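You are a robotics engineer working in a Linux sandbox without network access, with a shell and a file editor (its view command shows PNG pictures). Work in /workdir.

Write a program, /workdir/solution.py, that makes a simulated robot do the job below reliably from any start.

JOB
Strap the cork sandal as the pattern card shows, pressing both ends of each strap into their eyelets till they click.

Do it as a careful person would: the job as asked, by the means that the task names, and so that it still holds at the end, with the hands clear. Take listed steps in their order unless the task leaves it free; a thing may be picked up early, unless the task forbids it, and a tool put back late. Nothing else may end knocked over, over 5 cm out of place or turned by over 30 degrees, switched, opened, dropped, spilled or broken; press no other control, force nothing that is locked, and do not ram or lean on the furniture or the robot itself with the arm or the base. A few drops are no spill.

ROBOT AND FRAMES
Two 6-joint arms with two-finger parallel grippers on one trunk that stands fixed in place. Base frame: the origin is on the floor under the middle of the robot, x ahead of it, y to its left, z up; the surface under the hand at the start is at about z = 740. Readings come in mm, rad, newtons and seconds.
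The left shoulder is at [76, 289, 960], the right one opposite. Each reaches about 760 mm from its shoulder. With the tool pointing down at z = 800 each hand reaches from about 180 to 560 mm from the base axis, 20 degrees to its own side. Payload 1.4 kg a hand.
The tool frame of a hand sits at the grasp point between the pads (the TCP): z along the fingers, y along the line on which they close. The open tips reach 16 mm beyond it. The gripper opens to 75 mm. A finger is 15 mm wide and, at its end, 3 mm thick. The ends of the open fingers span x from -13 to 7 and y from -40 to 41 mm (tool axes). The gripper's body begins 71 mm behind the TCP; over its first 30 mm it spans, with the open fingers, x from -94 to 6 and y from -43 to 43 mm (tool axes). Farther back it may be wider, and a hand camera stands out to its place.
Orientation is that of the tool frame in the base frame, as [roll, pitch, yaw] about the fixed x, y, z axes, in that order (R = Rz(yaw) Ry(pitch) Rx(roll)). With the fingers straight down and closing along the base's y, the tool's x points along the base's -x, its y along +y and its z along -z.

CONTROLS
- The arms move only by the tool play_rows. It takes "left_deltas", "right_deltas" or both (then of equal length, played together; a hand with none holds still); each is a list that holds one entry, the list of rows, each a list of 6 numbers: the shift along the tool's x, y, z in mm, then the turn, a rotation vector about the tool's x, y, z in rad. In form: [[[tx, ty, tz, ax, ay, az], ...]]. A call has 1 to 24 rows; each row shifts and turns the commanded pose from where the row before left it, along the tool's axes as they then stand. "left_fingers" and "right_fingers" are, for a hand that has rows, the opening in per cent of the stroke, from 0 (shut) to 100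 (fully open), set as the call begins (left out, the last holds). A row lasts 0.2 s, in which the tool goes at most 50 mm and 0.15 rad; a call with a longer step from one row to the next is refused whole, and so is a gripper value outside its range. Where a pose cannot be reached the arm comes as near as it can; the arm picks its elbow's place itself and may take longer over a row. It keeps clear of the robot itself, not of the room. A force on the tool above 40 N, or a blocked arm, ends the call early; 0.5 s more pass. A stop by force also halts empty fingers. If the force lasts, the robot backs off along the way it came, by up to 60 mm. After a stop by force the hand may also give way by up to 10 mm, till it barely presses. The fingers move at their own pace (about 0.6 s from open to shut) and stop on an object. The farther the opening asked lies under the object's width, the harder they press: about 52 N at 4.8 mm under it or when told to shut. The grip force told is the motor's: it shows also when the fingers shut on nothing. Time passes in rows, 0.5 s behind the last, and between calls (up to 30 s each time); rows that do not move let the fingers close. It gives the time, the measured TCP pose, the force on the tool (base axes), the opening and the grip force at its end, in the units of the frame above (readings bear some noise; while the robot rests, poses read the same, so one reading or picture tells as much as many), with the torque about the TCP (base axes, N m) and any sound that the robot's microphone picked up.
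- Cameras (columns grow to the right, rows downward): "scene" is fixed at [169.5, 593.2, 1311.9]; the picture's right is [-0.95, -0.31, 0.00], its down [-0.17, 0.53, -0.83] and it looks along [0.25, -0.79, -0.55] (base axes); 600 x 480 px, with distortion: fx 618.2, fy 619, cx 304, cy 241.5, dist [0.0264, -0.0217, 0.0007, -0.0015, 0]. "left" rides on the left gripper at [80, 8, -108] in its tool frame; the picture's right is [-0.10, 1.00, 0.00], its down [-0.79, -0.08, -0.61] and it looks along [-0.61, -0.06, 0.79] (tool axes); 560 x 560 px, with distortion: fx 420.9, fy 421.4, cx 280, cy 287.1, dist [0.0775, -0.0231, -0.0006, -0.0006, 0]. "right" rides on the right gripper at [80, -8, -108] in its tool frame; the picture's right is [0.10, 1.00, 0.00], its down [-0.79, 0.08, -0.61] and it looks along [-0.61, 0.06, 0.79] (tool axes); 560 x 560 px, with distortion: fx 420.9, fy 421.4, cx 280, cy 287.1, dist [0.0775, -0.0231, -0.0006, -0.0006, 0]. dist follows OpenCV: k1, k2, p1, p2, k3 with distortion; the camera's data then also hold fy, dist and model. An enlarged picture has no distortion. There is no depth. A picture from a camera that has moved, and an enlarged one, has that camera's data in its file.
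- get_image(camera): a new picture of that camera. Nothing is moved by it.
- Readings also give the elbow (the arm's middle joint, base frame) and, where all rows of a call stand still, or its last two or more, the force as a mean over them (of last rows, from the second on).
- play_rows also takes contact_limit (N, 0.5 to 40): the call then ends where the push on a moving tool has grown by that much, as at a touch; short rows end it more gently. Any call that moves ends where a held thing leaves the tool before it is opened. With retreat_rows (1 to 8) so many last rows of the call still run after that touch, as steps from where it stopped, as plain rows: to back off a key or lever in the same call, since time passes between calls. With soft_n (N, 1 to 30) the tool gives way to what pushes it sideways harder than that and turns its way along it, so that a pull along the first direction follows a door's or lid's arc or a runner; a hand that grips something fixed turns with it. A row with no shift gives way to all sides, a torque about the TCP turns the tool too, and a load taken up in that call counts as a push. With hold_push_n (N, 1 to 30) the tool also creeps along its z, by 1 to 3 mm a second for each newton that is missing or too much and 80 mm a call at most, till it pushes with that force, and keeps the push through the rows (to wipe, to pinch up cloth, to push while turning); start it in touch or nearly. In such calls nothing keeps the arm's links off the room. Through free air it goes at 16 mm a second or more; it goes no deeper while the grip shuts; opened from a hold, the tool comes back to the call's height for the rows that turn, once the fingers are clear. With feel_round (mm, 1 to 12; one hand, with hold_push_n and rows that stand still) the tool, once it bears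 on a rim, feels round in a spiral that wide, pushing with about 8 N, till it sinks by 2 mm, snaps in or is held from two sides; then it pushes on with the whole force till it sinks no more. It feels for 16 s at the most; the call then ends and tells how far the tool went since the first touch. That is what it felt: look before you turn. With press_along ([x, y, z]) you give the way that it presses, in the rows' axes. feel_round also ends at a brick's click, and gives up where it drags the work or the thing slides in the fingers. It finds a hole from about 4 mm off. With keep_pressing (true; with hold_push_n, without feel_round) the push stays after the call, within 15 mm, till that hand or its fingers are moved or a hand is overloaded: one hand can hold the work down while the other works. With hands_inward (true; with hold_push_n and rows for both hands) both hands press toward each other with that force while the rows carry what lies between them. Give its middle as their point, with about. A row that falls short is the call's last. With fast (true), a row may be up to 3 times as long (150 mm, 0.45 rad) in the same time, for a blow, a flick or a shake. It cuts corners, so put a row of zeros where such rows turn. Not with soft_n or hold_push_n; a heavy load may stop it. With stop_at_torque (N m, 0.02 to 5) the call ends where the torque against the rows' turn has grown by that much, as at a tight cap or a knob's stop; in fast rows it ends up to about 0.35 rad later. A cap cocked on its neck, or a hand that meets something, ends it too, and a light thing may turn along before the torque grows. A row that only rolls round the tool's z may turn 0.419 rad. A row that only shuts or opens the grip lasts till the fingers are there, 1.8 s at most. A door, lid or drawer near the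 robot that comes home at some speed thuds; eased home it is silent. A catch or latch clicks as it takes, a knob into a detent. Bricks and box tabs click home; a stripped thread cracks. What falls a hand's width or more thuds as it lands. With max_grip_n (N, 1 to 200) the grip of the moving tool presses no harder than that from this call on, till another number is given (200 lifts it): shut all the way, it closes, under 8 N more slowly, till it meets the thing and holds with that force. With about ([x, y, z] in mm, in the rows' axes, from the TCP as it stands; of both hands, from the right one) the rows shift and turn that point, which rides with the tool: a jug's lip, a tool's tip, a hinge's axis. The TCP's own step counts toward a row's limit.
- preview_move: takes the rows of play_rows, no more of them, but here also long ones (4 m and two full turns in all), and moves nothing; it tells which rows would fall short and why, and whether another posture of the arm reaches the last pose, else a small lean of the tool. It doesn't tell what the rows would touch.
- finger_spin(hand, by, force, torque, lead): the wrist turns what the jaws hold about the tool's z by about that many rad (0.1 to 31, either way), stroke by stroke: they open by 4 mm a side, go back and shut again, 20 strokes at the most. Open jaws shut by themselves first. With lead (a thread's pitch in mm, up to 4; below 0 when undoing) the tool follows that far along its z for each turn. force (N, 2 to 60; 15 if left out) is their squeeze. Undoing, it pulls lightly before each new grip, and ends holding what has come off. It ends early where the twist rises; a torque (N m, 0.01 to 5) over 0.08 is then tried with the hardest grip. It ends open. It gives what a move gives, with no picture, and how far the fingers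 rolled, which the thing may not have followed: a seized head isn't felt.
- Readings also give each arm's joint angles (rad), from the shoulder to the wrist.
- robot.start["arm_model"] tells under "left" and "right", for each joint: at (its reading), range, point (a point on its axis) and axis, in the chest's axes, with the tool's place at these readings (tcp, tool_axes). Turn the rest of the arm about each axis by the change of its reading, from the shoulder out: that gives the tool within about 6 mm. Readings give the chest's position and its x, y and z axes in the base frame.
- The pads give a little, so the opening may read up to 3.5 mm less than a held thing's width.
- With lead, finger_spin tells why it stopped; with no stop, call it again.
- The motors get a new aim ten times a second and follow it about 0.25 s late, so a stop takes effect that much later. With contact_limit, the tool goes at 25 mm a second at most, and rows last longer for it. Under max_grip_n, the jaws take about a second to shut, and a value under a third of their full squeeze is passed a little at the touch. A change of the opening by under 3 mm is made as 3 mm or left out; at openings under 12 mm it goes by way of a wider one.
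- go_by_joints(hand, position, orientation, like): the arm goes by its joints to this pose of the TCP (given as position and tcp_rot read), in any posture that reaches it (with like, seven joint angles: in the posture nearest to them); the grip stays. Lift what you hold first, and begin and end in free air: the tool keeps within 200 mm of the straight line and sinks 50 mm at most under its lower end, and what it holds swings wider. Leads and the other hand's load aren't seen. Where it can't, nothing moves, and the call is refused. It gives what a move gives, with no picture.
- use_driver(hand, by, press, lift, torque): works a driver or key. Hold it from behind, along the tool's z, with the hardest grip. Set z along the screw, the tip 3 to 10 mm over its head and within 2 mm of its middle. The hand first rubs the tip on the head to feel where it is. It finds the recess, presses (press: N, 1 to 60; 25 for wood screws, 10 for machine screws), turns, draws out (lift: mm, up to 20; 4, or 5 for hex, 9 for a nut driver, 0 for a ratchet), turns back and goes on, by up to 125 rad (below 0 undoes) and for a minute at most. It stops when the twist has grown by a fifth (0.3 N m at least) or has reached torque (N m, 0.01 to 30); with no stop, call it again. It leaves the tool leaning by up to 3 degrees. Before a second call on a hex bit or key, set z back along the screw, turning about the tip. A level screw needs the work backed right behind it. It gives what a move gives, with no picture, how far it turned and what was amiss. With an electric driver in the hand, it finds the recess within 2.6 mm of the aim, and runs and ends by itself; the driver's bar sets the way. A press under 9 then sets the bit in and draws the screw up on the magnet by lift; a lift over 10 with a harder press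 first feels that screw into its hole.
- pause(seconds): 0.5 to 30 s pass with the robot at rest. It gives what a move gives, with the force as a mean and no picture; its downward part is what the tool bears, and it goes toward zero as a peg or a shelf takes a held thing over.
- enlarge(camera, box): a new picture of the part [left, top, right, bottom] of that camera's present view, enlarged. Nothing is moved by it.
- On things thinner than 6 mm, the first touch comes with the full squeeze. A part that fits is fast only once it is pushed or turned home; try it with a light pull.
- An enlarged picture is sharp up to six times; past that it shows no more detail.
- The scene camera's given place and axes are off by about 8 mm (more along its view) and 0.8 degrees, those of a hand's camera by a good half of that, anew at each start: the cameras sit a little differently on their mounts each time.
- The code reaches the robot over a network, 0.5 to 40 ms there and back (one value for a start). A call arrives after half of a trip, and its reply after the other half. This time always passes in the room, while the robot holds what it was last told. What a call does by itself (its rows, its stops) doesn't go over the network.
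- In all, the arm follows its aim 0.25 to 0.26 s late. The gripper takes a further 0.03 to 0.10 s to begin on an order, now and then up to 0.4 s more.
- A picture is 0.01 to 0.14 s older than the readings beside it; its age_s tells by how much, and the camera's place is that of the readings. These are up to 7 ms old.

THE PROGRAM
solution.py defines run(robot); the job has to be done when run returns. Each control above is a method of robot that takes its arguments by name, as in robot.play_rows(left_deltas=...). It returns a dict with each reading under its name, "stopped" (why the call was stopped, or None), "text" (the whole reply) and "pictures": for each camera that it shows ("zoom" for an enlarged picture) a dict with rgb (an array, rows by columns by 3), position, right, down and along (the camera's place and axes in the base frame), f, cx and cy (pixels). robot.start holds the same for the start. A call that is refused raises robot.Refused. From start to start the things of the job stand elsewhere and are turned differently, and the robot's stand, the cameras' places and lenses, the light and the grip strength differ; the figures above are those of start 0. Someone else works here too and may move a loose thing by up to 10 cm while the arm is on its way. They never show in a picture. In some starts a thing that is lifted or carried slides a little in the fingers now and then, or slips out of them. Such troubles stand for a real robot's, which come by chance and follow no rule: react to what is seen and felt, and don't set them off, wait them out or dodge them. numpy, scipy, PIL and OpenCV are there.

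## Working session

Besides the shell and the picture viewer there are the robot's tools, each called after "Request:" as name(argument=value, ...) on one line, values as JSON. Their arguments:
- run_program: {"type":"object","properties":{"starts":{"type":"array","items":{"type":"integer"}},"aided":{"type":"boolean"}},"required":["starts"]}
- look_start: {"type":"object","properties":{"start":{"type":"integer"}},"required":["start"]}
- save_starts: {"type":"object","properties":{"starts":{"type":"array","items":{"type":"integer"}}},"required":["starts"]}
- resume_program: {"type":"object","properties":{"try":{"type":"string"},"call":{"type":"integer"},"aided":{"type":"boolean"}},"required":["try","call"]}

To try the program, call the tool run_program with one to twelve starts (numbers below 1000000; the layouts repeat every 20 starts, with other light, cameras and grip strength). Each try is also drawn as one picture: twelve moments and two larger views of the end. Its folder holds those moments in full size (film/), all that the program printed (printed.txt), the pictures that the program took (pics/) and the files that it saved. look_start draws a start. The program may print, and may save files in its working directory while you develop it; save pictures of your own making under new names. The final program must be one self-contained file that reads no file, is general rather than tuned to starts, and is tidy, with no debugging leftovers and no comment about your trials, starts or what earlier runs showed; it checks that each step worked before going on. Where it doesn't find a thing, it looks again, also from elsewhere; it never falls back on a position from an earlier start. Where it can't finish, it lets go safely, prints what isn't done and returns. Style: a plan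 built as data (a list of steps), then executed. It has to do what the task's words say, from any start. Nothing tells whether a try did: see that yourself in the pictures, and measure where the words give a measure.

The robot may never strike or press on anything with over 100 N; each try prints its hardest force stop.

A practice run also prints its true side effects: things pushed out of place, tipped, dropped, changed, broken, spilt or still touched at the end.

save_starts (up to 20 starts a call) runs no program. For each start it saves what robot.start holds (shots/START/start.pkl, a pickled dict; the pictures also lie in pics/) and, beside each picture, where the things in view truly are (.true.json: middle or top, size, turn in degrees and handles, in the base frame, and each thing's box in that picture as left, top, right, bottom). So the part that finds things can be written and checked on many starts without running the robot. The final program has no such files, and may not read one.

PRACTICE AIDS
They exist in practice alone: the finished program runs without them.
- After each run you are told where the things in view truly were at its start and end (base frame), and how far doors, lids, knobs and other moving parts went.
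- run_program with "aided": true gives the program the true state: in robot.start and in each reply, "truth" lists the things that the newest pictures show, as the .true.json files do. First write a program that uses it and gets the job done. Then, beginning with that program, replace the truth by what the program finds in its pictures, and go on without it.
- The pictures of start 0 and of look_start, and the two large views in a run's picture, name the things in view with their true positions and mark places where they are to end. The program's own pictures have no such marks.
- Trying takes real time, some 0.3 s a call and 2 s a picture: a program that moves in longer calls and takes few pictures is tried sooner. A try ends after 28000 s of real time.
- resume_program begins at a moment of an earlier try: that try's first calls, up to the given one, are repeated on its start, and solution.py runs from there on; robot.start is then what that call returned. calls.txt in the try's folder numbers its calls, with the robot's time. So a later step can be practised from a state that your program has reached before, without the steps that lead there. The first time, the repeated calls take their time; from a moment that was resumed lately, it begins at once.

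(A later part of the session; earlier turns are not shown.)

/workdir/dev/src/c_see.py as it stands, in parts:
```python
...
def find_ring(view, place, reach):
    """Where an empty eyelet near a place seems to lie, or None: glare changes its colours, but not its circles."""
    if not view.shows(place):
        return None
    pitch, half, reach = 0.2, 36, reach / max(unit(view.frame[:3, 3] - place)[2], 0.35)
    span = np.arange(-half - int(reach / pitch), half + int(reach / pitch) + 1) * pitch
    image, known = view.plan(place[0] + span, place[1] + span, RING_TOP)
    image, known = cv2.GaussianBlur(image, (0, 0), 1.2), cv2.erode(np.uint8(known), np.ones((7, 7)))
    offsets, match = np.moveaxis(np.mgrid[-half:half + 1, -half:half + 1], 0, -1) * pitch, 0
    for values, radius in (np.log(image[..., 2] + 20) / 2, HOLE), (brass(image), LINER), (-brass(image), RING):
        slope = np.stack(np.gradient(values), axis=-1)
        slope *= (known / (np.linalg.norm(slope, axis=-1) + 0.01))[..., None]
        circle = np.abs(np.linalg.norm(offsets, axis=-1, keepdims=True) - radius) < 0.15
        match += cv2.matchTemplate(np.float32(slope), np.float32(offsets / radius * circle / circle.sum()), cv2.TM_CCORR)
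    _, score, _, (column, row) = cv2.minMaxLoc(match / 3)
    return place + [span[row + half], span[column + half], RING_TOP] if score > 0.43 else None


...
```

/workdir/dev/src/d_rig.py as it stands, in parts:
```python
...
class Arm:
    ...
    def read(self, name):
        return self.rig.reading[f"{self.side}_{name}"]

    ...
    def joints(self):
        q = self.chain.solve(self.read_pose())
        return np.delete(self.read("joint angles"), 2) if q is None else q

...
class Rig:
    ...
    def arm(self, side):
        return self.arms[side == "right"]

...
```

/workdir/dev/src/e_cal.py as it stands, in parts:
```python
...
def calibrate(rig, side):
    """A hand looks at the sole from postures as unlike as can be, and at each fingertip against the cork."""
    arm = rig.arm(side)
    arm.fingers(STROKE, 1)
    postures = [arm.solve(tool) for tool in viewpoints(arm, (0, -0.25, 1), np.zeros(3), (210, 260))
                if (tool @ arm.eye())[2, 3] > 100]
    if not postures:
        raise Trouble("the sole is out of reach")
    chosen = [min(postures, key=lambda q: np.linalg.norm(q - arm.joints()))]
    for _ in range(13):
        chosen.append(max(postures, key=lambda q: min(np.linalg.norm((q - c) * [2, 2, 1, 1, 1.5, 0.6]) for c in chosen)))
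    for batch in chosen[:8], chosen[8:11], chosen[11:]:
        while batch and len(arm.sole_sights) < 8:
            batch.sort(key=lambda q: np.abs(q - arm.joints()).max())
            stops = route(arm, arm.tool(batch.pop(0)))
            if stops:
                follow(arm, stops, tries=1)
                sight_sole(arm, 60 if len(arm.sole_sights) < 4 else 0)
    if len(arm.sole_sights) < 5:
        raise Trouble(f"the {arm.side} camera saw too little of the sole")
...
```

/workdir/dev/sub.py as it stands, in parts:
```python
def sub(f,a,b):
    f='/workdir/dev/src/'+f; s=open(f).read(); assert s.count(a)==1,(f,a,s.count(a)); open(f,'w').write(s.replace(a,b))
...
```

```bash
cd /workdir; cat dev/src/f_take.py
```

```text
# ------------------------------------------------------------------------------------------ taking an end

PAD_POINT = np.array([3.3, 0.0, 12.3])    # where a held barrel's axis crosses the pads, in tool axes
PAD_SETBACK = 8.0                         # and how far behind the end's middle that is
LYING = TABLE + 6


def hold(slant):
    """An end's pose in the tool's frame, with the pin turned from the fingers by the slant, away from the camera."""
    rotation = turn([0, -np.radians(slant), 0])
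    return pose(rotation, PAD_POINT + PAD_SETBACK * rotation[:, 2])


def slant_of(held):
    return np.degrees(np.arctan2(-held[0, 2], held[2, 2]))


def upright(held, heading, place):
    """The tool pose with this heading that holds an end pin down, with its middle at a place."""
    roll = np.degrees(np.arcsin(held[1, 2]))
    rotation = facing(heading, 0, roll) @ turn([0, np.radians(slant_of(held)), 0])
    return placing(rotation, held[:3, 3], place)


def tool_heading(tool):
    return heading_of(np.cross(tool[:3, 1], UP))


def easy_heading(arm, held):
    """The heading that keeps a hand with an upright end on its own side of the sole."""
    return arm.sign * (75 if slant_of(held) > 0 else -50)


def unease(arm, *tools):
    """A cost that grows as poses come near the limits of the arm."""
    margin = min(arm.margin(tool) for tool in tools)
    return 300 * max(0.3 - margin, 0) + 1000 * (margin < 0.04)


def refit(views, guess, doubt, swing):
    """Fits a loose end anew; its axis may turn by about swing (rad), but one that lies on the table stays level."""
    lying = guess[2, 3] < LYING + 5 and abs(guess[2, 2]) < 0.1

    def prior(end, _):
        return np.r_[(end[:3, 3] - guess[:3, 3]) / 4, (end[:3, 2] - guess[:3, 2]) / swing,
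                     lying * end[2, 2] / 0.02, lying * (end[2, 3] - LYING) / 2]

    end, _, lengths = fit_end(views, guess, [doubt * np.eye(6, 2)] * len(views), prior, (4, 2.5, 1.5, 0.9),
                              swell=0.1 * (len(views) > 1))
    return pointing(end[:3, 2] * [1, 1, not lying], end[:3, 3]), min(np.mean(lengths), 1.4 * min(lengths))


def find_ends(views, places):
    """The ends that all the views show near some places; with a single view, those that lie on the table."""
    ends, lying = [], len(views) == 1
    for place in places:
        end, score = search_end(views, place, lying)
        if score > 0.35:
            end, length = refit(views, end, 1.0, 0.2)
            if length > 24:
                ray = end[:3, 3] - views[0].frame[:3, 3]
                ends.append(shifted(end, lying * ray * (LYING - end[2, 3]) / ray[2]))
    return ends


def table_spots(view):
    """Where the brass patches that a view shows beside the jig would be if they were ends that lie on the table."""
    eye, spots, places = view.frame[:3, 3], brass_spots(view), []
    for ray in view.rays(spots) if len(spots) else []:
        passes = eye + np.outer(np.array([LYING, 16]) - eye[2], ray / min(ray[2], -0.5))
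        if ray[2] < -0.5 and box_gap(passes[:, :2], *JIG[0, :, :2]).min() > 0:
            places.append(passes[0])
    return places


def survey(arm, target, radius, directions, avoid=()):
    """Looks at a target in one direction after another. Yields each pair of views and the loose ends in both."""
    def loose(place, pair):
        return (np.linalg.norm(place - target) < radius and place[2] > LYING - 8 and card_gap(place) > 15
                and np.linalg.norm(place - list(EYELETS.values()), axis=1).min() > 8
                and min(view.apart(place, taken) for view in pair) > 22)

    taken = [EYELETS[name] + 7 * UP for name in arm.rig.filled] + [hand.end()[:3, 3] for hand in arm.rig.holders()]
    views, avoid = [], [*avoid, *(place - target for place in taken)]
    arm.fingers(STROKE, 1)
    for heading, dip in directions:
        avoid.append(look_from(arm, target, slanting(-arm.sign * heading, dip), 250, avoid))
        views.append(sight_sole(arm))
        for pair in ([earlier, views[-1]] for earlier in views[:-1]):
            yield pair, find_ends(pair, [place for place in crossings(*pair) if loose(place, pair)])


def backed_off(tool, distance=40):
    return tool @ pose(position=[0, 0, -distance])


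def approach(end, held, distance):
    """The tool pose at a distance before a grasp: over an end that lies on the table, else back along the fingers."""
    tool = end @ inverse(held)
    return shifted(tool, (distance + 0.5) * UP) if end[2, 3] < LYING + 3 else backed_off(tool, distance)


def grasp_gap(arm, end, held):
    """How far a hand keeps from the table, the card and the body as it comes up to an end and takes it."""
    tools = end @ inverse(held), approach(end, held, 40)
    gap = min(clearance(tool, OPENING, max(CARD_FOOT, end[0, 3] + 25)) for tool in tools)
    return gap if gap < 0 else min(gap, *(body_gap(arm, apply(tool, HAND)) for tool in tools))


def wrap(tool, held, anchor):
    """By what angle the cord of a held end has to bend round the fingers to get to an anchor."""
    free_side = -np.sign(slant_of(held)) * level(tool_heading(tool))
    return degrees_between(free_side, (anchor - (tool @ held)[:3, 3]) * [1, 1, 0])


def grasps(arm, end, slant, anchor=None):
    """The ways in which a hand can take an end, as (cost, the end, its pose in the tool's frame).

    The anchor is the place of the strap's other end, if that is held.
    """
    ways = []
    for spin, aside in itertools.product(range(0, 360, 6), (0, -3, 3) if end[2, 3] < 0 else (0,)):
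        held = shifted(hold(slant), [0, aside, 0]) @ pose(turn(np.radians(spin) * UP))
        tool, above = end @ inverse(held), approach(end, held, 40)
        if (gap := grasp_gap(arm, end, held)) > 0 and (strain := unease(arm, tool, above)) < 1000:
            veer = abs((tool_heading(tool) - easy_heading(arm, held) + 180) % 360 - 180)
            bend = 0 if anchor is None else max(wrap(tool, held, anchor) - 25, 0)
            failures = sum(np.linalg.norm(difference(tool, other) * np.repeat([1, 60], 3)) < 40 for other in arm.tried)
            ways.append((strain + crowding(arm, [tool, above]) + 15 * max(3 - gap, 0) + 3 * abs(aside) + veer / 2
                         + 70 * abs(tool[2, 1]) + 2 * bend + 80 * failures + 300 * (abs(slant) > 60), end, held))
    return ways


def grip(arm, colour, ways):
    """Comes up to a loose end by the best of some ways, looks again as it does, and takes it by the barrel."""
    arm.fingers(OPENING, 1)
    for _, end, held in sorted(ways, key=lambda way: way[0])[:12]:
        beyond = shifted(approach(end, held, -3), 8 * unit(arm.rig.other(arm).tool()[:3, 3] - end[:3, 3]))
        stops = route(arm, approach(end, held, 40), [beyond])
        if stops:
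            break
    else:
        raise Trouble("no end of the strap is within reach")
    arm.tried.append(end @ inverse(held))
    follow(arm, stops)
    for distance, reach, within in (14, 12, 2), (4, 4, 1.2), (2, 4, 1.2), (1, 4, 1.2):
        close = arm.zoom(end[:3, 3], 20 + reach)
        fitted, length = refit([close], shifted(end, misplacement(close, end, reach)), 0.01, 0.08)
        if length < 20:
            raise Trouble("the strap's end is no longer where it was seen")
        if end[2, 3] < LYING + 3 and strap_colour(close, fitted) not in (colour, None):
            raise Trouble("the end belongs to another strap")
        moved = np.linalg.norm(fitted[:3, 3] - end[:3, 3])
        end = pose(turn(np.cross(end[:3, 2], fitted[:3, 2])) @ end[:3, :3], fitted[:3, 3])
        if grasp_gap(arm, end, held) < -4:
            raise Trouble("the strap's end has turned to where it can't be taken")
        arm.move(approach(end, held, distance), step=6, within=within)
        if distance < 5 and moved < 3.5:
            break
    arm.move(approach(end, held, 0), step=2, tries=1)
    arm.fingers(0, 6)
    if not arm.on_barrel():
        raise Trouble("the fingers missed the barrel")
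    held = inverse(arm.tool()) @ end
    arm.held, arm.tried = pose(hold(slant_of(held))[:3, :3], held[:3, 3] * [1, 0, 1]), []


def draw(arm, shift, step):
    """Shifts a hand along a straight line, as far as the arm reaches."""
    for share in np.linspace(1, 0.1, 10):
        if arm.margin(tool := shifted(arm.tool(), share * shift)) > 0.02:
            return arm.move(tool, step=step, tries=1, allowed=np.inf)


def lift(arm, height):
    draw(arm, max(height - arm.tool()[2, 3], 0) * UP, 18)


def release(arm):
    """Opens the fingers and draws them back."""
    arm.held = None
    arm.fingers(OPENING)
    draw(arm, -50 * arm.tool()[:3, 2], 10)


def lay_down(arm):
    """Draws a strap that hangs from a hand out along the table beside the jig, and lets go."""
    held, ways = hold(45) if arm.held is None else arm.held, []
    for heading, dip, y, spin in itertools.product((0, -15, 15, 180, 165, -165), range(0, 61, 15), (130, 170), (0, 1)):
        along = level(heading)
        place = np.array([-40, arm.sign * y, LYING + 6 + dip / 5]) + [80, 50, 0] * along
        tool = pointing(slanting(heading, dip), place) @ pose(turn(spin * np.pi * UP)) @ inverse(held)
        above = shifted(tool, 160 * UP - 50 * along)
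        if clearance(tool, OPENING) > 4:
            ways.append((unease(arm, above, tool) + crowding(arm, [tool]) + dip + 60 * abs(along[1]), above, tool))
    _, above, tool = min(ways, key=lambda way: way[0])
    lift(arm, 150)
    travel(arm, above, step=20, tries=1)
    arm.move(tool, step=12)
    release(arm)
    retire(arm)


def own_eyelet(arm, colour):
    """A strap's eyelet on the side of an arm."""
    return next(name for name in EYELETS if COLOUR[name] == colour and name[1] == arm.side[0].upper())


def plugged(rig, colour):
    return sum(COLOUR[name] == colour for name in rig.filled)


def lying_grasps(arm, colour):
    """Searches the table on a hand's side for a strap. An end near the card may be a printed one: two views tell."""
    ways, earlier = [], []
    arm.fingers(STROKE, 1)
    for x, y in (70, 140), (70, 220), (-80, 170), (0, 100), (0, 290), (140, 180):
        look_from(arm, np.array([x, y * arm.sign, TABLE]), -UP, 300)
        view = sight_sole(arm)
        ends = [end for end in find_ends([view], table_spots(view)) if strap_colour(view, end) == colour]
        ways += [way for end in ends for slant in (45, 90, -90) for way in grasps(arm, end, slant)
                 if card_gap(end[:3, 3]) > 0 or any(np.linalg.norm(end[:3, 3] - place) < 7 for place in earlier)]
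        earlier += [end[:3, 3] for end in ends]
        if any(way[0] < 150 for way in ways):
            break
    return ways


def stray_grasps(arm, colour):
    """Searches on and round the sole for a loose end of a strap, however it lies or hangs."""
    x, y, _ = EYELETS[own_eyelet(arm, colour)]
    anchor = next((EYELETS[name] for name in arm.rig.filled if COLOUR[name] == colour), None)
    for target in (x, 2.5 * y, 0), (x - 70, y, 0), (x + 50, 0, 0), (x, -3 * y, 0):
        for views, ends in survey(arm, np.array(target), 180, [(25, 50), (75, 50), (50, 25)]):
            ways = [way for end in ends if {strap_colour(view, end) for view in views} - {None} == {colour}
                    for slant in (-48, -40, -20, 20, 45) for way in grasps(arm, end, slant, anchor)]
            if ways:
                return ways
    return []


def fetch(arms, colour, searches):
    """The first hand that finds a loose end of a strap within its reach takes it."""
    for search, arm in itertools.product(searches, arms):
        if ways := search(arm, colour):
            grip(arm, colour, ways)
            return arm
        retire(arm)
    raise Trouble("no loose end of it was found within reach")


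def pick_up(rig, colour):
    """Takes an end of a strap from the table, with the hand on whose side it lies."""
    first = next(names[0] for strap, *names in PATTERN if strap == colour)
    arms = sorted(rig.arms, key=lambda hand: own_eyelet(hand, colour) != first)
    lift(fetch(arms, colour, [lying_grasps, stray_grasps]), 130)


def role(arm):
    """What the slant of its hold makes a hand good for: to press its end first, or last, or only to hand it over."""
    slant = slant_of(arm.held)
    return "none" if abs(slant) > 60 else "first" if slant > 30 else "last"


def hanging_grasps(arm, end, anchor):
    """The ways to take an end that hangs from the other hand, so that the cord passes the gripper."""
    slant = -40 - 0.75 * np.clip(18 - degrees_between(end[:3, 2], -UP), 0, 12)
    options = [(45, 0)] if role(arm.rig.other(arm)) == "last" else [(slant, 0), (max(slant - 6, -51), 30)]
    return [(cost + extra, end, held) for option, extra in options
            for cost, _, held in grasps(arm, end, option, anchor)]


def let_hang(arm, colour):
    """Lets a strap hang free beside the sole. Gives a tool pose to offer it from, and the free end's likely pose then.

    If it can, the hand holds its end pin down and, by tipping it on the way, makes the cord arch over to one side.
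    """
    drop, heading = STRAP_DROP[colour], easy_heading(arm, arm.held)
    if role(arm) != "first":
        lift(arm, drop + 80)
        aside = arm.end()[:3, 3] + 90 * unit(arm.tool()[:3, 2] * [0.5, 0.5, 0] - arm.end()[:3, 2] * [1, 1, 0])
        return arm.tool(), pointing(-UP, aside - (drop + 60 * (1 + arm.end()[2, 2])) * UP)
    aside = np.array([-30, arm.sign * 130, max(drop + 75, 150)])
    stops = [pose(facing(heading, tilt), aside) for tilt in range(-30, 31, 5)]
    stops = [stop for stop in stops if arm.margin(stop) > 0.08]
    for stop in stops[:1] + stops[-1:]:
        travel(arm, stop, step=25, tries=1)
    return (upright(arm.held, heading, aside),
            pointing(slanting(heading + 180, 50 + 0.32 * drop), aside - 96 * level(heading) - drop * UP))


def present(arm, tool, free):
    """Shifts and swings a hand from a pose to where the other can best take the free end; gives that end's pose."""
    dangle, ways = inverse(tool) @ free, []
    for x, y, z, swing in itertools.product(range(-120, 1, 30), (-70, -40, -10), (55, 75), range(0, 360, 10)):
        place = np.array([x, arm.sign * y, z])
        offer = placing(turn(np.radians(swing) * UP) @ tool[:3, :3], dangle[:3, 3], place)
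        bearing = arm.sign * heading_of((offer @ arm.held)[:3, 3] - place)
        ways.append((unease(arm, offer) + abs(bearing - (110 if role(arm) == "last" else 75)) / 2 + abs(x + 60) / 5
                     + abs(y + 40) / 5 + abs(z - 75) / 2 + 3 * max(50 - cord_gap(arm.rig, place[None]), 0), offer))
    ways = [(cost + min([way[0] for way in hanging_grasps(arm.rig.other(arm), offer @ dangle, offer[:3, 3])],
                        default=1000), offer) for cost, offer in sorted(ways, key=lambda way: way[0])[:25]]
    travel(arm, *(offer for _, offer in sorted(ways, key=lambda way: way[0])[:5]), step=25, tries=1)
    return arm.tool() @ dangle


def take_over(rig, colour):
    """Takes the end that hangs from the other hand or, if it was lost later, from its eyelet."""
    if plugged(rig, colour):
        arms = sorted(rig.arms, key=lambda hand: own_eyelet(hand, colour) in rig.filled)
        return lift(fetch(arms, colour, [stray_grasps]), 50)
    holder, = rig.holders()
    arm, (tool, end) = rig.other(holder), let_hang(holder, colour)
    for _ in range(4):
        likely = present(holder, tool, end)
        sights = survey(arm, likely[:3, 3], 150, [(25, 22), (55, 22), (40, 0), (0, 10), (75, 30)], [likely[:3, 2]])
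        ends = next(filter(None, ([end for end in ends if end[2, 3] > 0] for _, ends in sights)), None)
        if not ends:
            raise Trouble("its free end was not found")
        tool, end = holder.tool(), min(ends, key=lambda end: np.linalg.norm(end[:3, 3] - likely[:3, 3]))
        if np.linalg.norm(end[:3, 3] - likely[:3, 3]) < 45 and degrees_between(end[:3, 2], likely[:3, 2]) < 20:
            grip(arm, colour, hanging_grasps(arm, end, tool[:3, 3]))
            if role(holder) == "none":
                release(holder)
                retire(holder)
            return
        retire(arm)
    raise Trouble("its free end did not keep still")
```

```bash
cd /workdir; cat dev/src/g_press.py dev/src/h_run.py; cat dev/src/dbg.py dev/src/x4.py dev/src/x6.py
```

```text
# ------------------------------------------------------------------------------------- pressing an end in

STIFFNESS = np.array([300, 260, 200, 12, 12, 12.0])    # of the joints, in N m for each rad
GIVE = np.array([0, 0, 0, 0.01, 0.016, 0])             # what they give that the motors don't read, in rad for each N m
ENTERED = 3.5                                          # a pin that is this deep is surely in its hole
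SEATED = 10.3                                          # and one that is this deep is home


def over(arm, heading, name, height, shift=(0, 0, 0)):
    """The tool pose that holds the pin upright with its tip at a height over an eyelet."""
    return upright(arm.held, heading, EYELETS[name] + shift + (height + PIN_TIP[2]) * UP)


def tip_offset(arm, name):
    """Where the held pin's tip is, seen from the middle of an eyelet."""
    return apply(arm.end(), PIN_TIP) - EYELETS[name]


def entered(arm, name):
    offset = tip_offset(arm, name)
    return offset[2] < -ENTERED and np.linalg.norm(offset[:2]) < 6


def stance(arm, name):
    """The heading with which a hand best presses its end into an eyelet; a short cord can't wrap far round it."""
    def cost(heading):
        home = over(arm, heading, name, HOME - PIN_TIP[2])
        tools = home, shifted(home, 25 * UP), backed_off(home)
        return (unease(arm, *tools) + crowding(arm, tools, rest_pose(arm.rig.other(arm)))
                + 0.5 * abs(heading - easy_heading(arm, arm.held))
                + 1.5 * max(wrap(home, arm.held, partner) - 0.67 * slack, 0))

    partner = EYELETS[PARTNER[name]]
    slack = STRAP_LENGTH[COLOUR[name]] - np.linalg.norm(partner - EYELETS[name])
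    return min(range(-120, 121, 3), key=cost)


def escort_pose(arm, name, lead, avoid=()):
    """Where a hand keeps its end while the other, from the pose lead, presses into an eyelet.

    There the cord is slack, the eyelet is in sight (in no direction to avoid), and the way to its partner is free.
    """
    eyelet, ways = EYELETS[name], []
    sights = eyelet + np.outer([0, 12, 25], UP)
    for bearing, distance, height in itertools.product(range(-50, 51, 10), (0.4, 0.45), (0.22, 0.28)):
        place = eyelet + STRAP_LENGTH[COLOUR[name]] * (height * UP - distance * level(tool_heading(lead) + bearing))
        path = np.linspace(place, EYELETS[PARTNER[name]] + 30 * UP, 12)
        hindrance = 8 * max(15 - cord_gap(arm.rig, np.vstack([path, path - 13 * UP])), 0) + abs(bearing) / 3
        for veer in range(-63, 64, 7):
            tool = upright(arm.held, easy_heading(arm, arm.held) + veer, place)
            eye = tool @ arm.eye()
            rays, direction = apply(inverse(eye), sights), eyelet - eye[:3, 3]
            if (np.abs(rays[:, :2]) < 0.54 * rays[:, 2:]).all() and arm.margin(tool) > 0.05:
                lines = np.linspace(sights, eye[:3, 3], 40)[6:32].reshape(-1, 3)
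                sight = min(hand_gap(apply(inverse(tool), lines), arm.gap()).min(), cord_gap(arm.rig, lines) + 5,
                            end_gap(apply(inverse(tool @ arm.held), lines)).min())
                aside = abs((heading_of(direction) - tool_heading(lead) + 90) % 180 - 90)
                bend = max(wrap(tool, arm.held, eyelet) - 50, 0)
                ways.append((unease(arm, tool) + crowding(arm, [tool], lead) + 15 * max(14 - sight, 0) + hindrance
                             + max(45 - aside, 0) / 2 + 3 * bend + sameness(direction, avoid), tool))
    if not ways:
        raise Trouble(f"the {arm.side} hand has no place beside eyelet {name}")
    return min(ways, key=lambda way: way[0])[1]


def watch(arm, name, heading, avoid=()):
    """Takes the other hand to where its camera has the arm's eyelet in sight."""
    other = arm.rig.other(arm)
    if other.held is None:
        other.fingers(STROKE, 1)
        bearing = heading + arm.sign * 70 if slant_of(arm.held) < 0 else arm.sign * 15
        look_from(other, EYELETS[name], slanting(bearing, 30), 260, avoid)
    else:
        carry(arm.rig, {other: escort_pose(other, name, over(arm, heading, name, 0), avoid)})


def measure_end(views, guess, doubt, hands, ends, names):
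    """Fits a held end to the pictures of its own hand and of the other, and both pictures to the eyelets in them.

    The end may sit by doubt (mm) elsewhere in its hand. The hands (each a tool pose and an opening) and other ends
    may be in the way. Gives what fit_end gives, and the number of eyelets in each view.
    """
    def carried(frame, index):
        return views[index].frame @ inverse(given[index]) @ frame

    def capped(view, point):
        return view.apart(point, apply(carried(guess, 0), -PIN_TIP)) < 4

    def unclear(view, points):
        eye = view.frame[:3, 3]
        lines = sight_lines(points, eye)
        fingers = np.min([hand_gap(apply(inverse(carried(tool, index)), lines), gap)
                          for index, (tool, gap) in enumerate(hands)], axis=(0, -1))
        behind = eye + (points - eye) * eye[2] / (eye[2] - points[:, 2:])
        rings = np.linalg.norm(behind[:, None] - list(EYELETS.values()), axis=-1).min(axis=1)
        metal = view.apart(points, [apply(end, [0, 0, z]) for end in ends for z in (-9, -3, 3, 8)])
        return (fingers < 1) | (rings < RING + 1) | (metal < 7.5) | (points[:, 2] < 1) | (view is own and from_behind)

    def prior(end, frames):
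        held, back = inverse(frames[0] @ inverse(given[0]) @ hands[0][0]) @ end, apply(end, -PIN_TIP)
        off_cap = [] if cap is None else (own.project(back, frames[0]) - own.project(cap)) / own.scale(cap) / 0.15
        return np.r_[(held[:3, 3] - before[:3, 3] * [1, 0, 1]) / [doubt, 0.4, doubt],
                     (held[:3, 2] - before[:3, 2]) / 0.02, off_cap]

    own, given, before = views[0], [view.frame for view in views], inverse(hands[0][0]) @ guess
    counts, _, leeways = zip(*(register(view, names, 7, (2.5, 0.008), capped) for view in views))
    start = carried(guess, 0)
    from_behind = degrees_between(start[:3, 3] - own.frame[:3, 3], start[:3, 2]) < 35
    cap = find_cap(own, apply(start, -PIN_TIP), 2 * doubt) if from_behind else None
    fits = []
    for slide in np.array([(0, 0, 0), (0, 0, 2), (0, 0, -2), (1.6, 0, 0), (-1.6, 0, 0)]) * doubt:
        fits.append(fit_end(views, start @ pose(position=slide), leeways, prior, (3.5, 2, 1.2, 0.8), unclear, 0.05))
        if fits[-1][2][1] > 30:
            break
    return *max(fits, key=lambda fit: sum(fit[2])), counts


def sight_end(arm, name, heading, doubt):
    """Learns from the pictures of both hands where a held end is; the other hand moves until it sees it well."""
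    rig, other, seen = arm.rig, arm.rig.other(arm), []
    for _ in range(4):
        if seen:
            watch(arm, name, heading, seen)
        middle = (arm.end()[:3, 3] + EYELETS[name]) / 2
        views = [arm.zoom(middle, 65), other.zoom(middle, 30)]
        given = [view.frame for view in views]
        ends = [pointing(-UP, EYELETS[filled] + HOME * UP) for filled in rig.filled]
        ends += [hand.end() for hand in rig.holders() if hand is other]
        hands = [(hand.tool(), hand.gap()) for hand in (arm, other)]
        end, frames, lengths, counts = measure_end(views, arm.end(), doubt, hands, ends, rig.empty_eyelets())
        if lengths[1] > 18 and counts[1]:
            for hand, frame, before in zip((arm, other), frames, given):
                hand.correct(apply(frame @ inverse(before), end[:3, 3]) - end[:3, 3])
            arm.held = inverse(arm.tool()) @ end
            return
        seen.append(EYELETS[name] - views[1].frame[:3, 3])
    raise Trouble(f"the end over eyelet {name} was not seen well")


def steer(arm, target, within):
    """Brings the pin's tip to where it is in the target pose, as closely as the sticking joints allow."""
    tip = apply(arm.held, PIN_TIP)
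    for _ in range(5):
        arm.move(target, step=8, tries=1)
        if np.linalg.norm((apply(arm.tool(), tip) - apply(target, tip)) * [1, 1, 0.4]) < within:
            return


def peck(arm, name, heading, short):
    """Comes down on an eyelet in a zigzag, aiming short by so much: the tip slides ahead when it touches."""
    ahead = -np.sign(slant_of(arm.held)) * level(heading)
    for _ in range(3):
        steer(arm, over(arm, heading, name, 3, -short * ahead), 0.6)
        sight_end(arm, name, heading, 1)
        miss = tip_offset(arm, name) + short * ahead
        if np.linalg.norm(miss[:2]) < 0.9:
            break
    swings = np.array([0, 0, 0, 0, 1, -1, 1, -1, 1, -1, 0])[:, None] * 1.5 * np.cross(UP, ahead)
    shifts = swings - np.linspace(0, 1, len(swings))[:, None] * (miss + 4 * UP)
    postures = [arm.solve(shifted(arm.tool(), shift)) for shift in shifts]
    arm.rig.play({arm: np.vstack([rows_along(arm.chain, a, b, 1) for a, b in zip(postures, postures[1:])])})


def press(arm, name, heading, least):
    """Pushes straight down ever harder, till the pin proves to miss or has snapped and borne the least force (N)."""
    rig, after = arm.rig, 0
    axes = arm.chain.forward(arm.solve(over(arm, heading, name, tip_offset(arm, name)[2])))[0][:3, :3]
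    command, force = arm.joints(), np.array(arm.read("force"))
    for push in np.r_[4:27:1.5, 27, 27]:
        jacobian, lack = arm.chain.jacobian(arm.joints()), push * UP - force
        bend = jacobian @ (GIVE * jacobian[2] * push)
        step = np.r_[-0.4 * lack[:2], -np.clip(0.6 * lack[2], 0, 3), 0, 0, 0]
        righting = np.r_[0, 0, 0, 0.5 * rotvec(turn(-bend[3:]) @ axes @ arm.read_pose()[:3, :3].T)]
        goal = command + jacobian.T @ step / STIFFNESS + np.linalg.solve(jacobian, righting)
        rig.play({arm: np.vstack([rows_along(arm.chain, command, goal, 1), np.zeros((3, 6))])})
        command, force = goal, np.array(arm.read("mean force"))
        after += rig.snapped
        offset = tip_offset(arm, name) + 1000 * bend[:3] * force[2] / push
        missed, astray = push > 11 and offset[2] > -ENTERED, np.linalg.norm(offset * [2.5, 2.5, 1]) > 25
        if after > 2 and push > least or missed or astray:
            break
    for share in (0.5, 1):
        goal = command + share * (arm.joints() - command)
        rig.play({arm: rows_along(arm.chain, command, goal, 3)})
        command = goal


def shift_grip(arm, name, heading):
    """Takes an end that stands in its eyelet anew, so high up that the fingers can't meet the sole."""
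    middle = EYELETS[name] + max(arm.end()[2, 3], HOME) * UP
    slant, arm.held = slant_of(arm.held), None
    for rise in (2, 0, -2):
        held = hold(slant) @ pose(position=[0, 0, rise])
        arm.fingers(OPENING)
        arm.move(upright(held, heading, middle), within=1.5, tries=5)
        arm.fingers(0, 6)
        if arm.on_barrel():
            arm.held = inverse(arm.tool()) @ pose(arm.tool()[:3, :3] @ held[:3, :3], middle)
            return
    raise Trouble(f"the end in eyelet {name} could not be taken anew")


def insert(arm, name, heading):
    """Aims the held pin at an eyelet and presses, until it has entered."""
    shorts = [0.7, 0.7, 2.2, -0.8]
    while not (arm.rig.snapped or entered(arm, name)):
        if (height := tip_offset(arm, name)[2]) < 3:
            lift(arm, arm.tool()[2, 3] + 6 - height)
        if not shorts:
            raise Trouble(f"its pin missed eyelet {name}")
        sight_end(arm, name, heading, 2.5)
        peck(arm, name, heading, shorts.pop(0))
        press(arm, name, heading, 15)


def plug(arm, name, heading):
    """Presses the held end home and lets go. A pin that has entered is not drawn out: it would lift the sole."""
    rig = arm.rig
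    rig.snapped = False
    try:
        insert(arm, name, heading)
        if not rig.snapped:
            shift_grip(arm, name, heading)
            press(arm, name, heading, 15)
        if not rig.snapped:
            arm.held = None
            raise Trouble(f"it did not snap into eyelet {name}")
        if tip_offset(arm, name)[2] > -SEATED:
            shift_grip(arm, name, heading)
            press(arm, name, heading, 20)
    finally:
        if rig.snapped:
            rig.filled.add(name)
            release(arm)


def press_first(rig, colour):
    """Both hands carry the strap down to the sole, and the one that picked it up presses its end in."""
    arm = max(rig.holders(), key=lambda hand: slant_of(hand.held))
    other, name = rig.other(arm), own_eyelet(arm, colour)
    heading = stance(arm, name)
    if not entered(arm, name):
        targets = {arm: over(arm, heading, name, 10, 20 * level(heading)),
                   other: escort_pose(other, name, over(arm, heading, name, 0))}
        rise = {arm: 20 + rig.cords()[:, 2].max(initial=20), other: rig.cords()[:, 2].max(initial=20)}
        carry(rig, {hand: shifted(targets[hand], rise[hand] * UP) for hand in rig.arms})
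        carry(rig, targets)
    plug(arm, name, heading)
    retire(arm)


def press_last(rig, colour):
    """Presses the other end in while the free hand watches."""
    arm, = rig.holders()
    name, = [name for name in rig.empty_eyelets() if COLOUR[name] == colour]
    heading = stance(arm, name)
    if not entered(arm, name):
        carry(rig, {arm: over(arm, heading, name, 22)})
        arm.move(over(arm, heading, name, 10), step=12)
        watch(arm, name, heading)
    plug(arm, name, heading)
    retire(rig.other(arm))
    retire(arm)


def inspect(rig):
    """Looks at the sole from both sides. An eyelet that shows its hole has lost its end again."""
    for arm in rig.arms:
        arm.fingers(STROKE, 1)
        look_from(arm, np.zeros(3), slanting(-arm.sign * 60, 50), 260)
        view = sight_sole(arm)
        retire(arm)
        lost = {name for name in rig.filled if find_ring(view, EYELETS[name], 3) is not None}
        if lost:
            rig.filled -= lost
            raise Trouble(f"no end stands in {' and '.join(sorted(lost))}")
    rig.inspected = True


# ---------------------------------------------------------------------------------------------- the plan

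Step = collections.namedtuple("Step", "title action arguments goal")


def secured(rig, colour):
    """How many ends of the strap that is being worked on are in an eyelet or in a hand."""
    return plugged(rig, colour) + len(rig.holders())


def half_in(rig):
    """Whether a held end stands in an eyelet."""
    return any(entered(arm, name) for arm in rig.holders() for name in rig.empty_eyelets())


def strap_steps(colour):
    return [Step(f"pick up the {colour} strap", pick_up, [colour], lambda rig: secured(rig, colour) >= 1),
            Step(f"take the {colour} strap's other end", take_over, [colour],
                 lambda rig: secured(rig, colour) >= 2 or half_in(rig)),
            Step(f"press the {colour} strap's first end in", press_first, [colour],
                 lambda rig: plugged(rig, colour) >= 1),
            Step(f"press the {colour} strap's other end in", press_last, [colour],
                 lambda rig: plugged(rig, colour) == 2)]


PLAN = [Step("find the sole", locate_sole, [], lambda rig: rig.located),
        Step("calibrate the left hand", calibrate, ["left"], lambda rig: rig.arm("left").calibrated),
        Step("calibrate the right hand", calibrate, ["right"], lambda rig: rig.arm("right").calibrated),
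        *(step for colour, *_ in PATTERN for step in strap_steps(colour)),
        Step("confirm that all ends are in", inspect, [], lambda rig: rig.inspected)]
TRIES = 6


def regroup(rig):
    """Takes the hands that hold no end out of the way; one that has caught a slipping strap lays it down."""
    for arm in rig.arms:
        if arm.held is None and rig.located and np.linalg.norm(difference(arm.tool(), rest_pose(arm))) > 30:
            if 2 < arm.gap() < 13 and arm.tool()[2, 3] > 60 and not rig.holders() and len(rig.filled) % 2 == 0:
                lay_down(arm)
            release(arm)
            retire(arm)


def give_up_hold(rig):
    """One hand lets its end go; if nothing else holds the strap, it lays it down."""
    if rig.holders():
        arm = max(rig.holders(), key=lambda hand: slant_of(hand.held))
        if len(rig.holders()) == 1 and len(rig.filled) % 2 == 0 and not half_in(rig):
            lay_down(arm)
        arm.held = None
    regroup(rig)


def attempt(title, action, rig, *arguments):
    """Runs an action, and says so if it does not work."""
    try:
        action(rig, *arguments)
        return True
    except (Trouble, rig.robot.Refused) as trouble:
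        print(f"Could not {title}: {trouble}")
        return False


def run(robot):
    """Works at the first step whose goal is not met. Every second failure of a step leads to a new grasp."""
    rig, failures = Rig(robot), collections.Counter()
    while steps := [step for step in PLAN if not step.goal(rig)]:
        step = steps[0]
        if attempt(step.title, step.action, rig, *step.arguments):
            continue
        failures[step.title] += 1
        if failures[step.title] == TRIES:
            for _ in rig.arms:
                attempt("let go", give_up_hold, rig)
            print("Not done:", "; ".join(step.title for step in steps))
            return
        attempt("clear the hands", regroup if failures[step.title] % 2 or half_in(rig) else give_up_hold, rig)
    print("All straps are in.")


# ---- development wrapper
import pickle, time, traceback
np.set_printoptions(precision=2, suppress=True, linewidth=200)
LOG = []; DUMP = []
class Spy:
    def __init__(s, robot):
        s.r = robot; s.start = robot.start; s.Refused = robot.Refused; s.n = 0; s.truth = robot.start.get('truth'); LOG.append(('start', {}, robot.start))
    def __getattr__(s, name):
        def call(**k):
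            o = getattr(s.r, name)(**k); s.n += 1; LOG.append((name, k, o))
            if name in ('get_image', 'enlarge'): s.truth = o.get('truth')
            x = [l for l in o['text'].split('\n') if not l.startswith(('left', 'right', 'chest', 't:', 'truth', 'stops so', 'hardest'))]
            if x and x != ['heard: snap'] and name == 'play_rows': tr('   [%d]' % s.n, x)
            return o
        return call
SPY = [None]
def plain(v):
    if isinstance(v, View): return dict(view=True, rgb=np.clip(v.rgb,0,255).astype(np.uint8), frame=v.frame.copy(), focal=v.focal, centre=v.centre, dist=v.dist)
    if isinstance(v, (list, tuple)): return [plain(x) for x in v]
    if isinstance(v, Arm): return v.side
    if isinstance(v, Rig) or callable(v): return None
    if type(v).__name__ == 'End': return dict(end=True, **v.__dict__)
    return v.copy() if isinstance(v, np.ndarray) else v
def dumped(name):
    f = globals()[name]
    def g(*a, **k):
        rec = dict(name=name, args=plain(a), kw={x:plain(y) for x,y in k.items()}, n=SPY[0].n, truth=SPY[0].truth); DUMP.append(rec)
        r = f(*a, **k); rec['out'] = plain(r); return r
    globals()[name] = g
def finish():
    slim = [(n, k, {a: b for a, b in o.items() if a != 'pictures' or n == 'start'}) for n, k, o in LOG]
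    pickle.dump(slim, open('log.pkl', 'wb')); pickle.dump(DUMP, open('dump.pkl', 'wb'))
def STATE(rig):
    DUMP.append(dict(name='state',n=SPY[0].n,filled=set(rig.filled),arms={a.side:dict(base=a.base,errors=a.errors.copy(),gains=a.gains.copy(),tip_sights=plain(a.tip_sights),mount=a.mount,held=a.held,sole_sights=list(a.sole_sights)) for a in rig.arms}))
TRACE=open('trace.txt','w')
def tr(*a): print(*a,file=TRACE,flush=True)
for n in ('find_ends','refit','measure_end'): dumped(n)
def tru(rig,colour=''):
    B=[np.array(t['centre']) for _,_,o in LOG for t in (o.get('truth') or []) if t['name']=='cork sandal sole']
    return [(np.array(t['centre'])-B[0]-[0,0,12],t.get('tilt')) for t in rig.robot.truth or [] if t['name'].endswith(colour+' strap end')] if B else []
RIG=[None]
_measure=measure_end
def measure_end(views,guess,*a):
    o=_measure(views,guess,*a); e=o[0]; T=sorted(tru(RIG[0]),key=lambda t:np.linalg.norm(t[0]-e[:3,3]))[:1]
    name=min(EYELETS,key=lambda k:np.linalg.norm(EYELETS[k]-e[:3,3])); tip=lambda e:(apply(e,PIN_TIP)-EYELETS[name]).round(1)
    tr(' ',SPY[0].n,name,'pred',tip(guess),'tip',tip(e),np.degrees(e[:2,2]).round(),np.array(o[2]).round(),np.array(o[3]),*[((t[0]-EYELETS[name]-13*UP).round(1).tolist(),t[1]) for t in T]); return o
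_press=press
def press(arm,name,h,least):
    a=tip_offset(arm,name); n=SPY[0].n; _press(arm,name,h,least)
    tr(' ',SPY[0].n,'press',name,least,arm.rig.snapped,SPY[0].n-n,a.round(1),tip_offset(arm,name).round(1))
def off(arm): return (hold(slant_of(arm.held))[:3,:3].T@(arm.held[:3,3]-hold(slant_of(arm.held))[:3,3])).round(1)
def traced(step):
    def act(rig,*a):
        RIG[0]=rig
        try: step.action(rig,*a)
        except Exception as e: tr('FAILED',e); raise
        finally:
            STATE(rig); tr(SPY[0].n,step.title,[(h.side,h.gap(),round(slant_of(h.held)),off(h).tolist()) for h in rig.holders()],'t',rig.reading['t'],round(time.process_time()))
    return step._replace(action=act)
PLAN=[traced(s) for s in PLAN]
_run=run
def run(robot):
    SPY[0]=Spy(robot)
    try: _run(SPY[0])
    except Exception: traceback.print_exc()
    print(SPY[0].n,'calls'); finish()

KINDS=['lead alone','lead both','escort both','tethered']
_Rig=Rig
class Rig(_Rig):
    def __init__(s,robot):
        _Rig.__init__(s,robot); RIG[0]=s
        s.off=int(abs(robot.start['left_position'][0]*10+robot.start['right_position'][1]*10))%4 if OFF is None else OFF
        s.done=set(); s.count=collections.Counter()
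    def play(s,rows,openings=None):
        k=len(s.filled)//2
        if k<4 and k not in s.done and s.holders():
            kind=KINDS[(k+s.off)%4]; H=sorted(s.holders(),key=lambda a:-slant_of(a.held)); odd=len(s.filled)%2
            hit={'lead alone':len(H)==1 and not odd,'lead both':len(H)==2,'escort both':len(H)==2,'tethered':len(H)==1 and odd and rest(s)}[kind]
            s.count[k]+=bool(hit)
            if s.count[k]>{'lead alone':DELAY,'lead both':2,'escort both':2,'tethered':1}[kind]:
                s.done.add(k); side=H[-1 if kind=='escort both' else 0].side; tr('FAULT',kind,side,SPY[0].n); print('FAULT',PATTERN[k][0],kind)
                for f in (40,0): s.robot.play_rows(**{side+'_deltas':[[[0]*6]*5],side+'_fingers':f})
        _Rig.play(s,rows,openings)
def rest(s): return s.other(s.holders()[0]).tool()[2,3]>150
OFF=None; DELAY=2
TRIES=5
```

```bash
cd /workdir; awk 'length>120{print FILENAME": "FNR": "length": "$0}' dev/src/[a-h]_*.py; python3 -m pyflakes solution.py 2>&1 | head; ls runs | tail -5
```

```text
dev/src/a_head.py: 20: 123: # The pattern card: each strap's colour and eyelets (row 1 is at the toe). A strap is first sought on the side named first.
dev/src/c_see.py: 43: 121:         match += cv2.matchTemplate(np.float32(slope), np.float32(offsets / radius * circle / circle.sum()), cv2.TM_CCORR)
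dev/src/d_rig.py: 10: 121: HAND_MARGINS = np.repeat([15, 22, 28], [18, 54, 27])    # that the robot keeps between a hand's points and the other hand
dev/src/d_rig.py: 213: 121:             self.snapped |= any(line.startswith("heard") and "snap" in line for line in self.reading["text"].split("\n"))
dev/src/e_cal.py: 196: 121:         chosen.append(max(postures, key=lambda q: min(np.linalg.norm((q - c) * [2, 2, 1, 1, 1.5, 0.6]) for c in chosen)))
python3.13: No module named pyflakes
045_start59
046_start18
046_start3
046_start4
046_start8
```

```bash
cd /workdir; cat > /tmp/ed.py <<'EOF'
exec(open('/workdir/dev/sub.py').read())
sub('a_head.py', "# The pattern card: each strap's colour and eyelets (row 1 is at the toe). A strap is first sought on the side named first.",
 "# The pattern card: each strap's colour and eyelets (row 1 is at the toe). It is sought first on the side named first.")
sub('c_see.py', """        circle = np.abs(np.linalg.norm(offsets, axis=-1, keepdims=True) - radius) < 0.15
        match += cv2.matchTemplate(np.float32(slope), np.float32(offsets / radius * circle / circle.sum()), cv2.TM_CCORR)
""", """        circle = np.abs(np.linalg.norm(offsets, axis=-1, keepdims=True) - radius) < 0.15
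        stencil = offsets / radius * circle / circle.sum()
        match += cv2.matchTemplate(np.float32(slope), np.float32(stencil), cv2.TM_CCORR)
""")
sub('d_rig.py', "# that the robot keeps between a hand's points and the other hand", "# that the robot keeps from these to the other hand")
sub('d_rig.py', """            self.snapped |= any(line.startswith("heard") and "snap" in line for line in self.reading["text"].split("\\n"))
""", """            lines = self.reading["text"].splitlines()
            self.snapped |= any(line.startswith("heard") and "snap" in line for line in lines)
""")
sub('e_cal.py', """    chosen = [min(postures, key=lambda q: np.linalg.norm(q - arm.joints()))]
    for _ in range(13):
        chosen.append(max(postures, key=lambda q: min(np.linalg.norm((q - c) * [2, 2, 1, 1, 1.5, 0.6]) for c in chosen)))
""", """    chosen, weights = [min(postures, key=lambda q: np.linalg.norm(q - arm.joints()))], [2, 2, 1, 1, 1.5, 0.6]
    for _ in range(13):
        chosen.append(max(postures, key=lambda q: np.linalg.norm((q - np.array(chosen)) * weights, axis=1).min()))
""")
EOF
cat dev/sub.py; python3 /tmp/ed.py; awk 'length>120{print FILENAME": "FNR": "length": "$0}' dev/src/[a-h]_*.py; dev/b.sh x4.py
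```

```text
def sub(f,a,b):
    f='/workdir/dev/src/'+f; s=open(f).read(); assert s.count(a)==1,(f,a,s.count(a)); open(f,'w').write(s.replace(a,b))
def between(f,a,b,new):
    f='/workdir/dev/src/'+f; s=open(f).read(); i=s.index(a); j=s.index(b,i+1) if b else len(s); open(f,'w').write(s[:i]+new+s[j:])
1823 ../../solution.py
```

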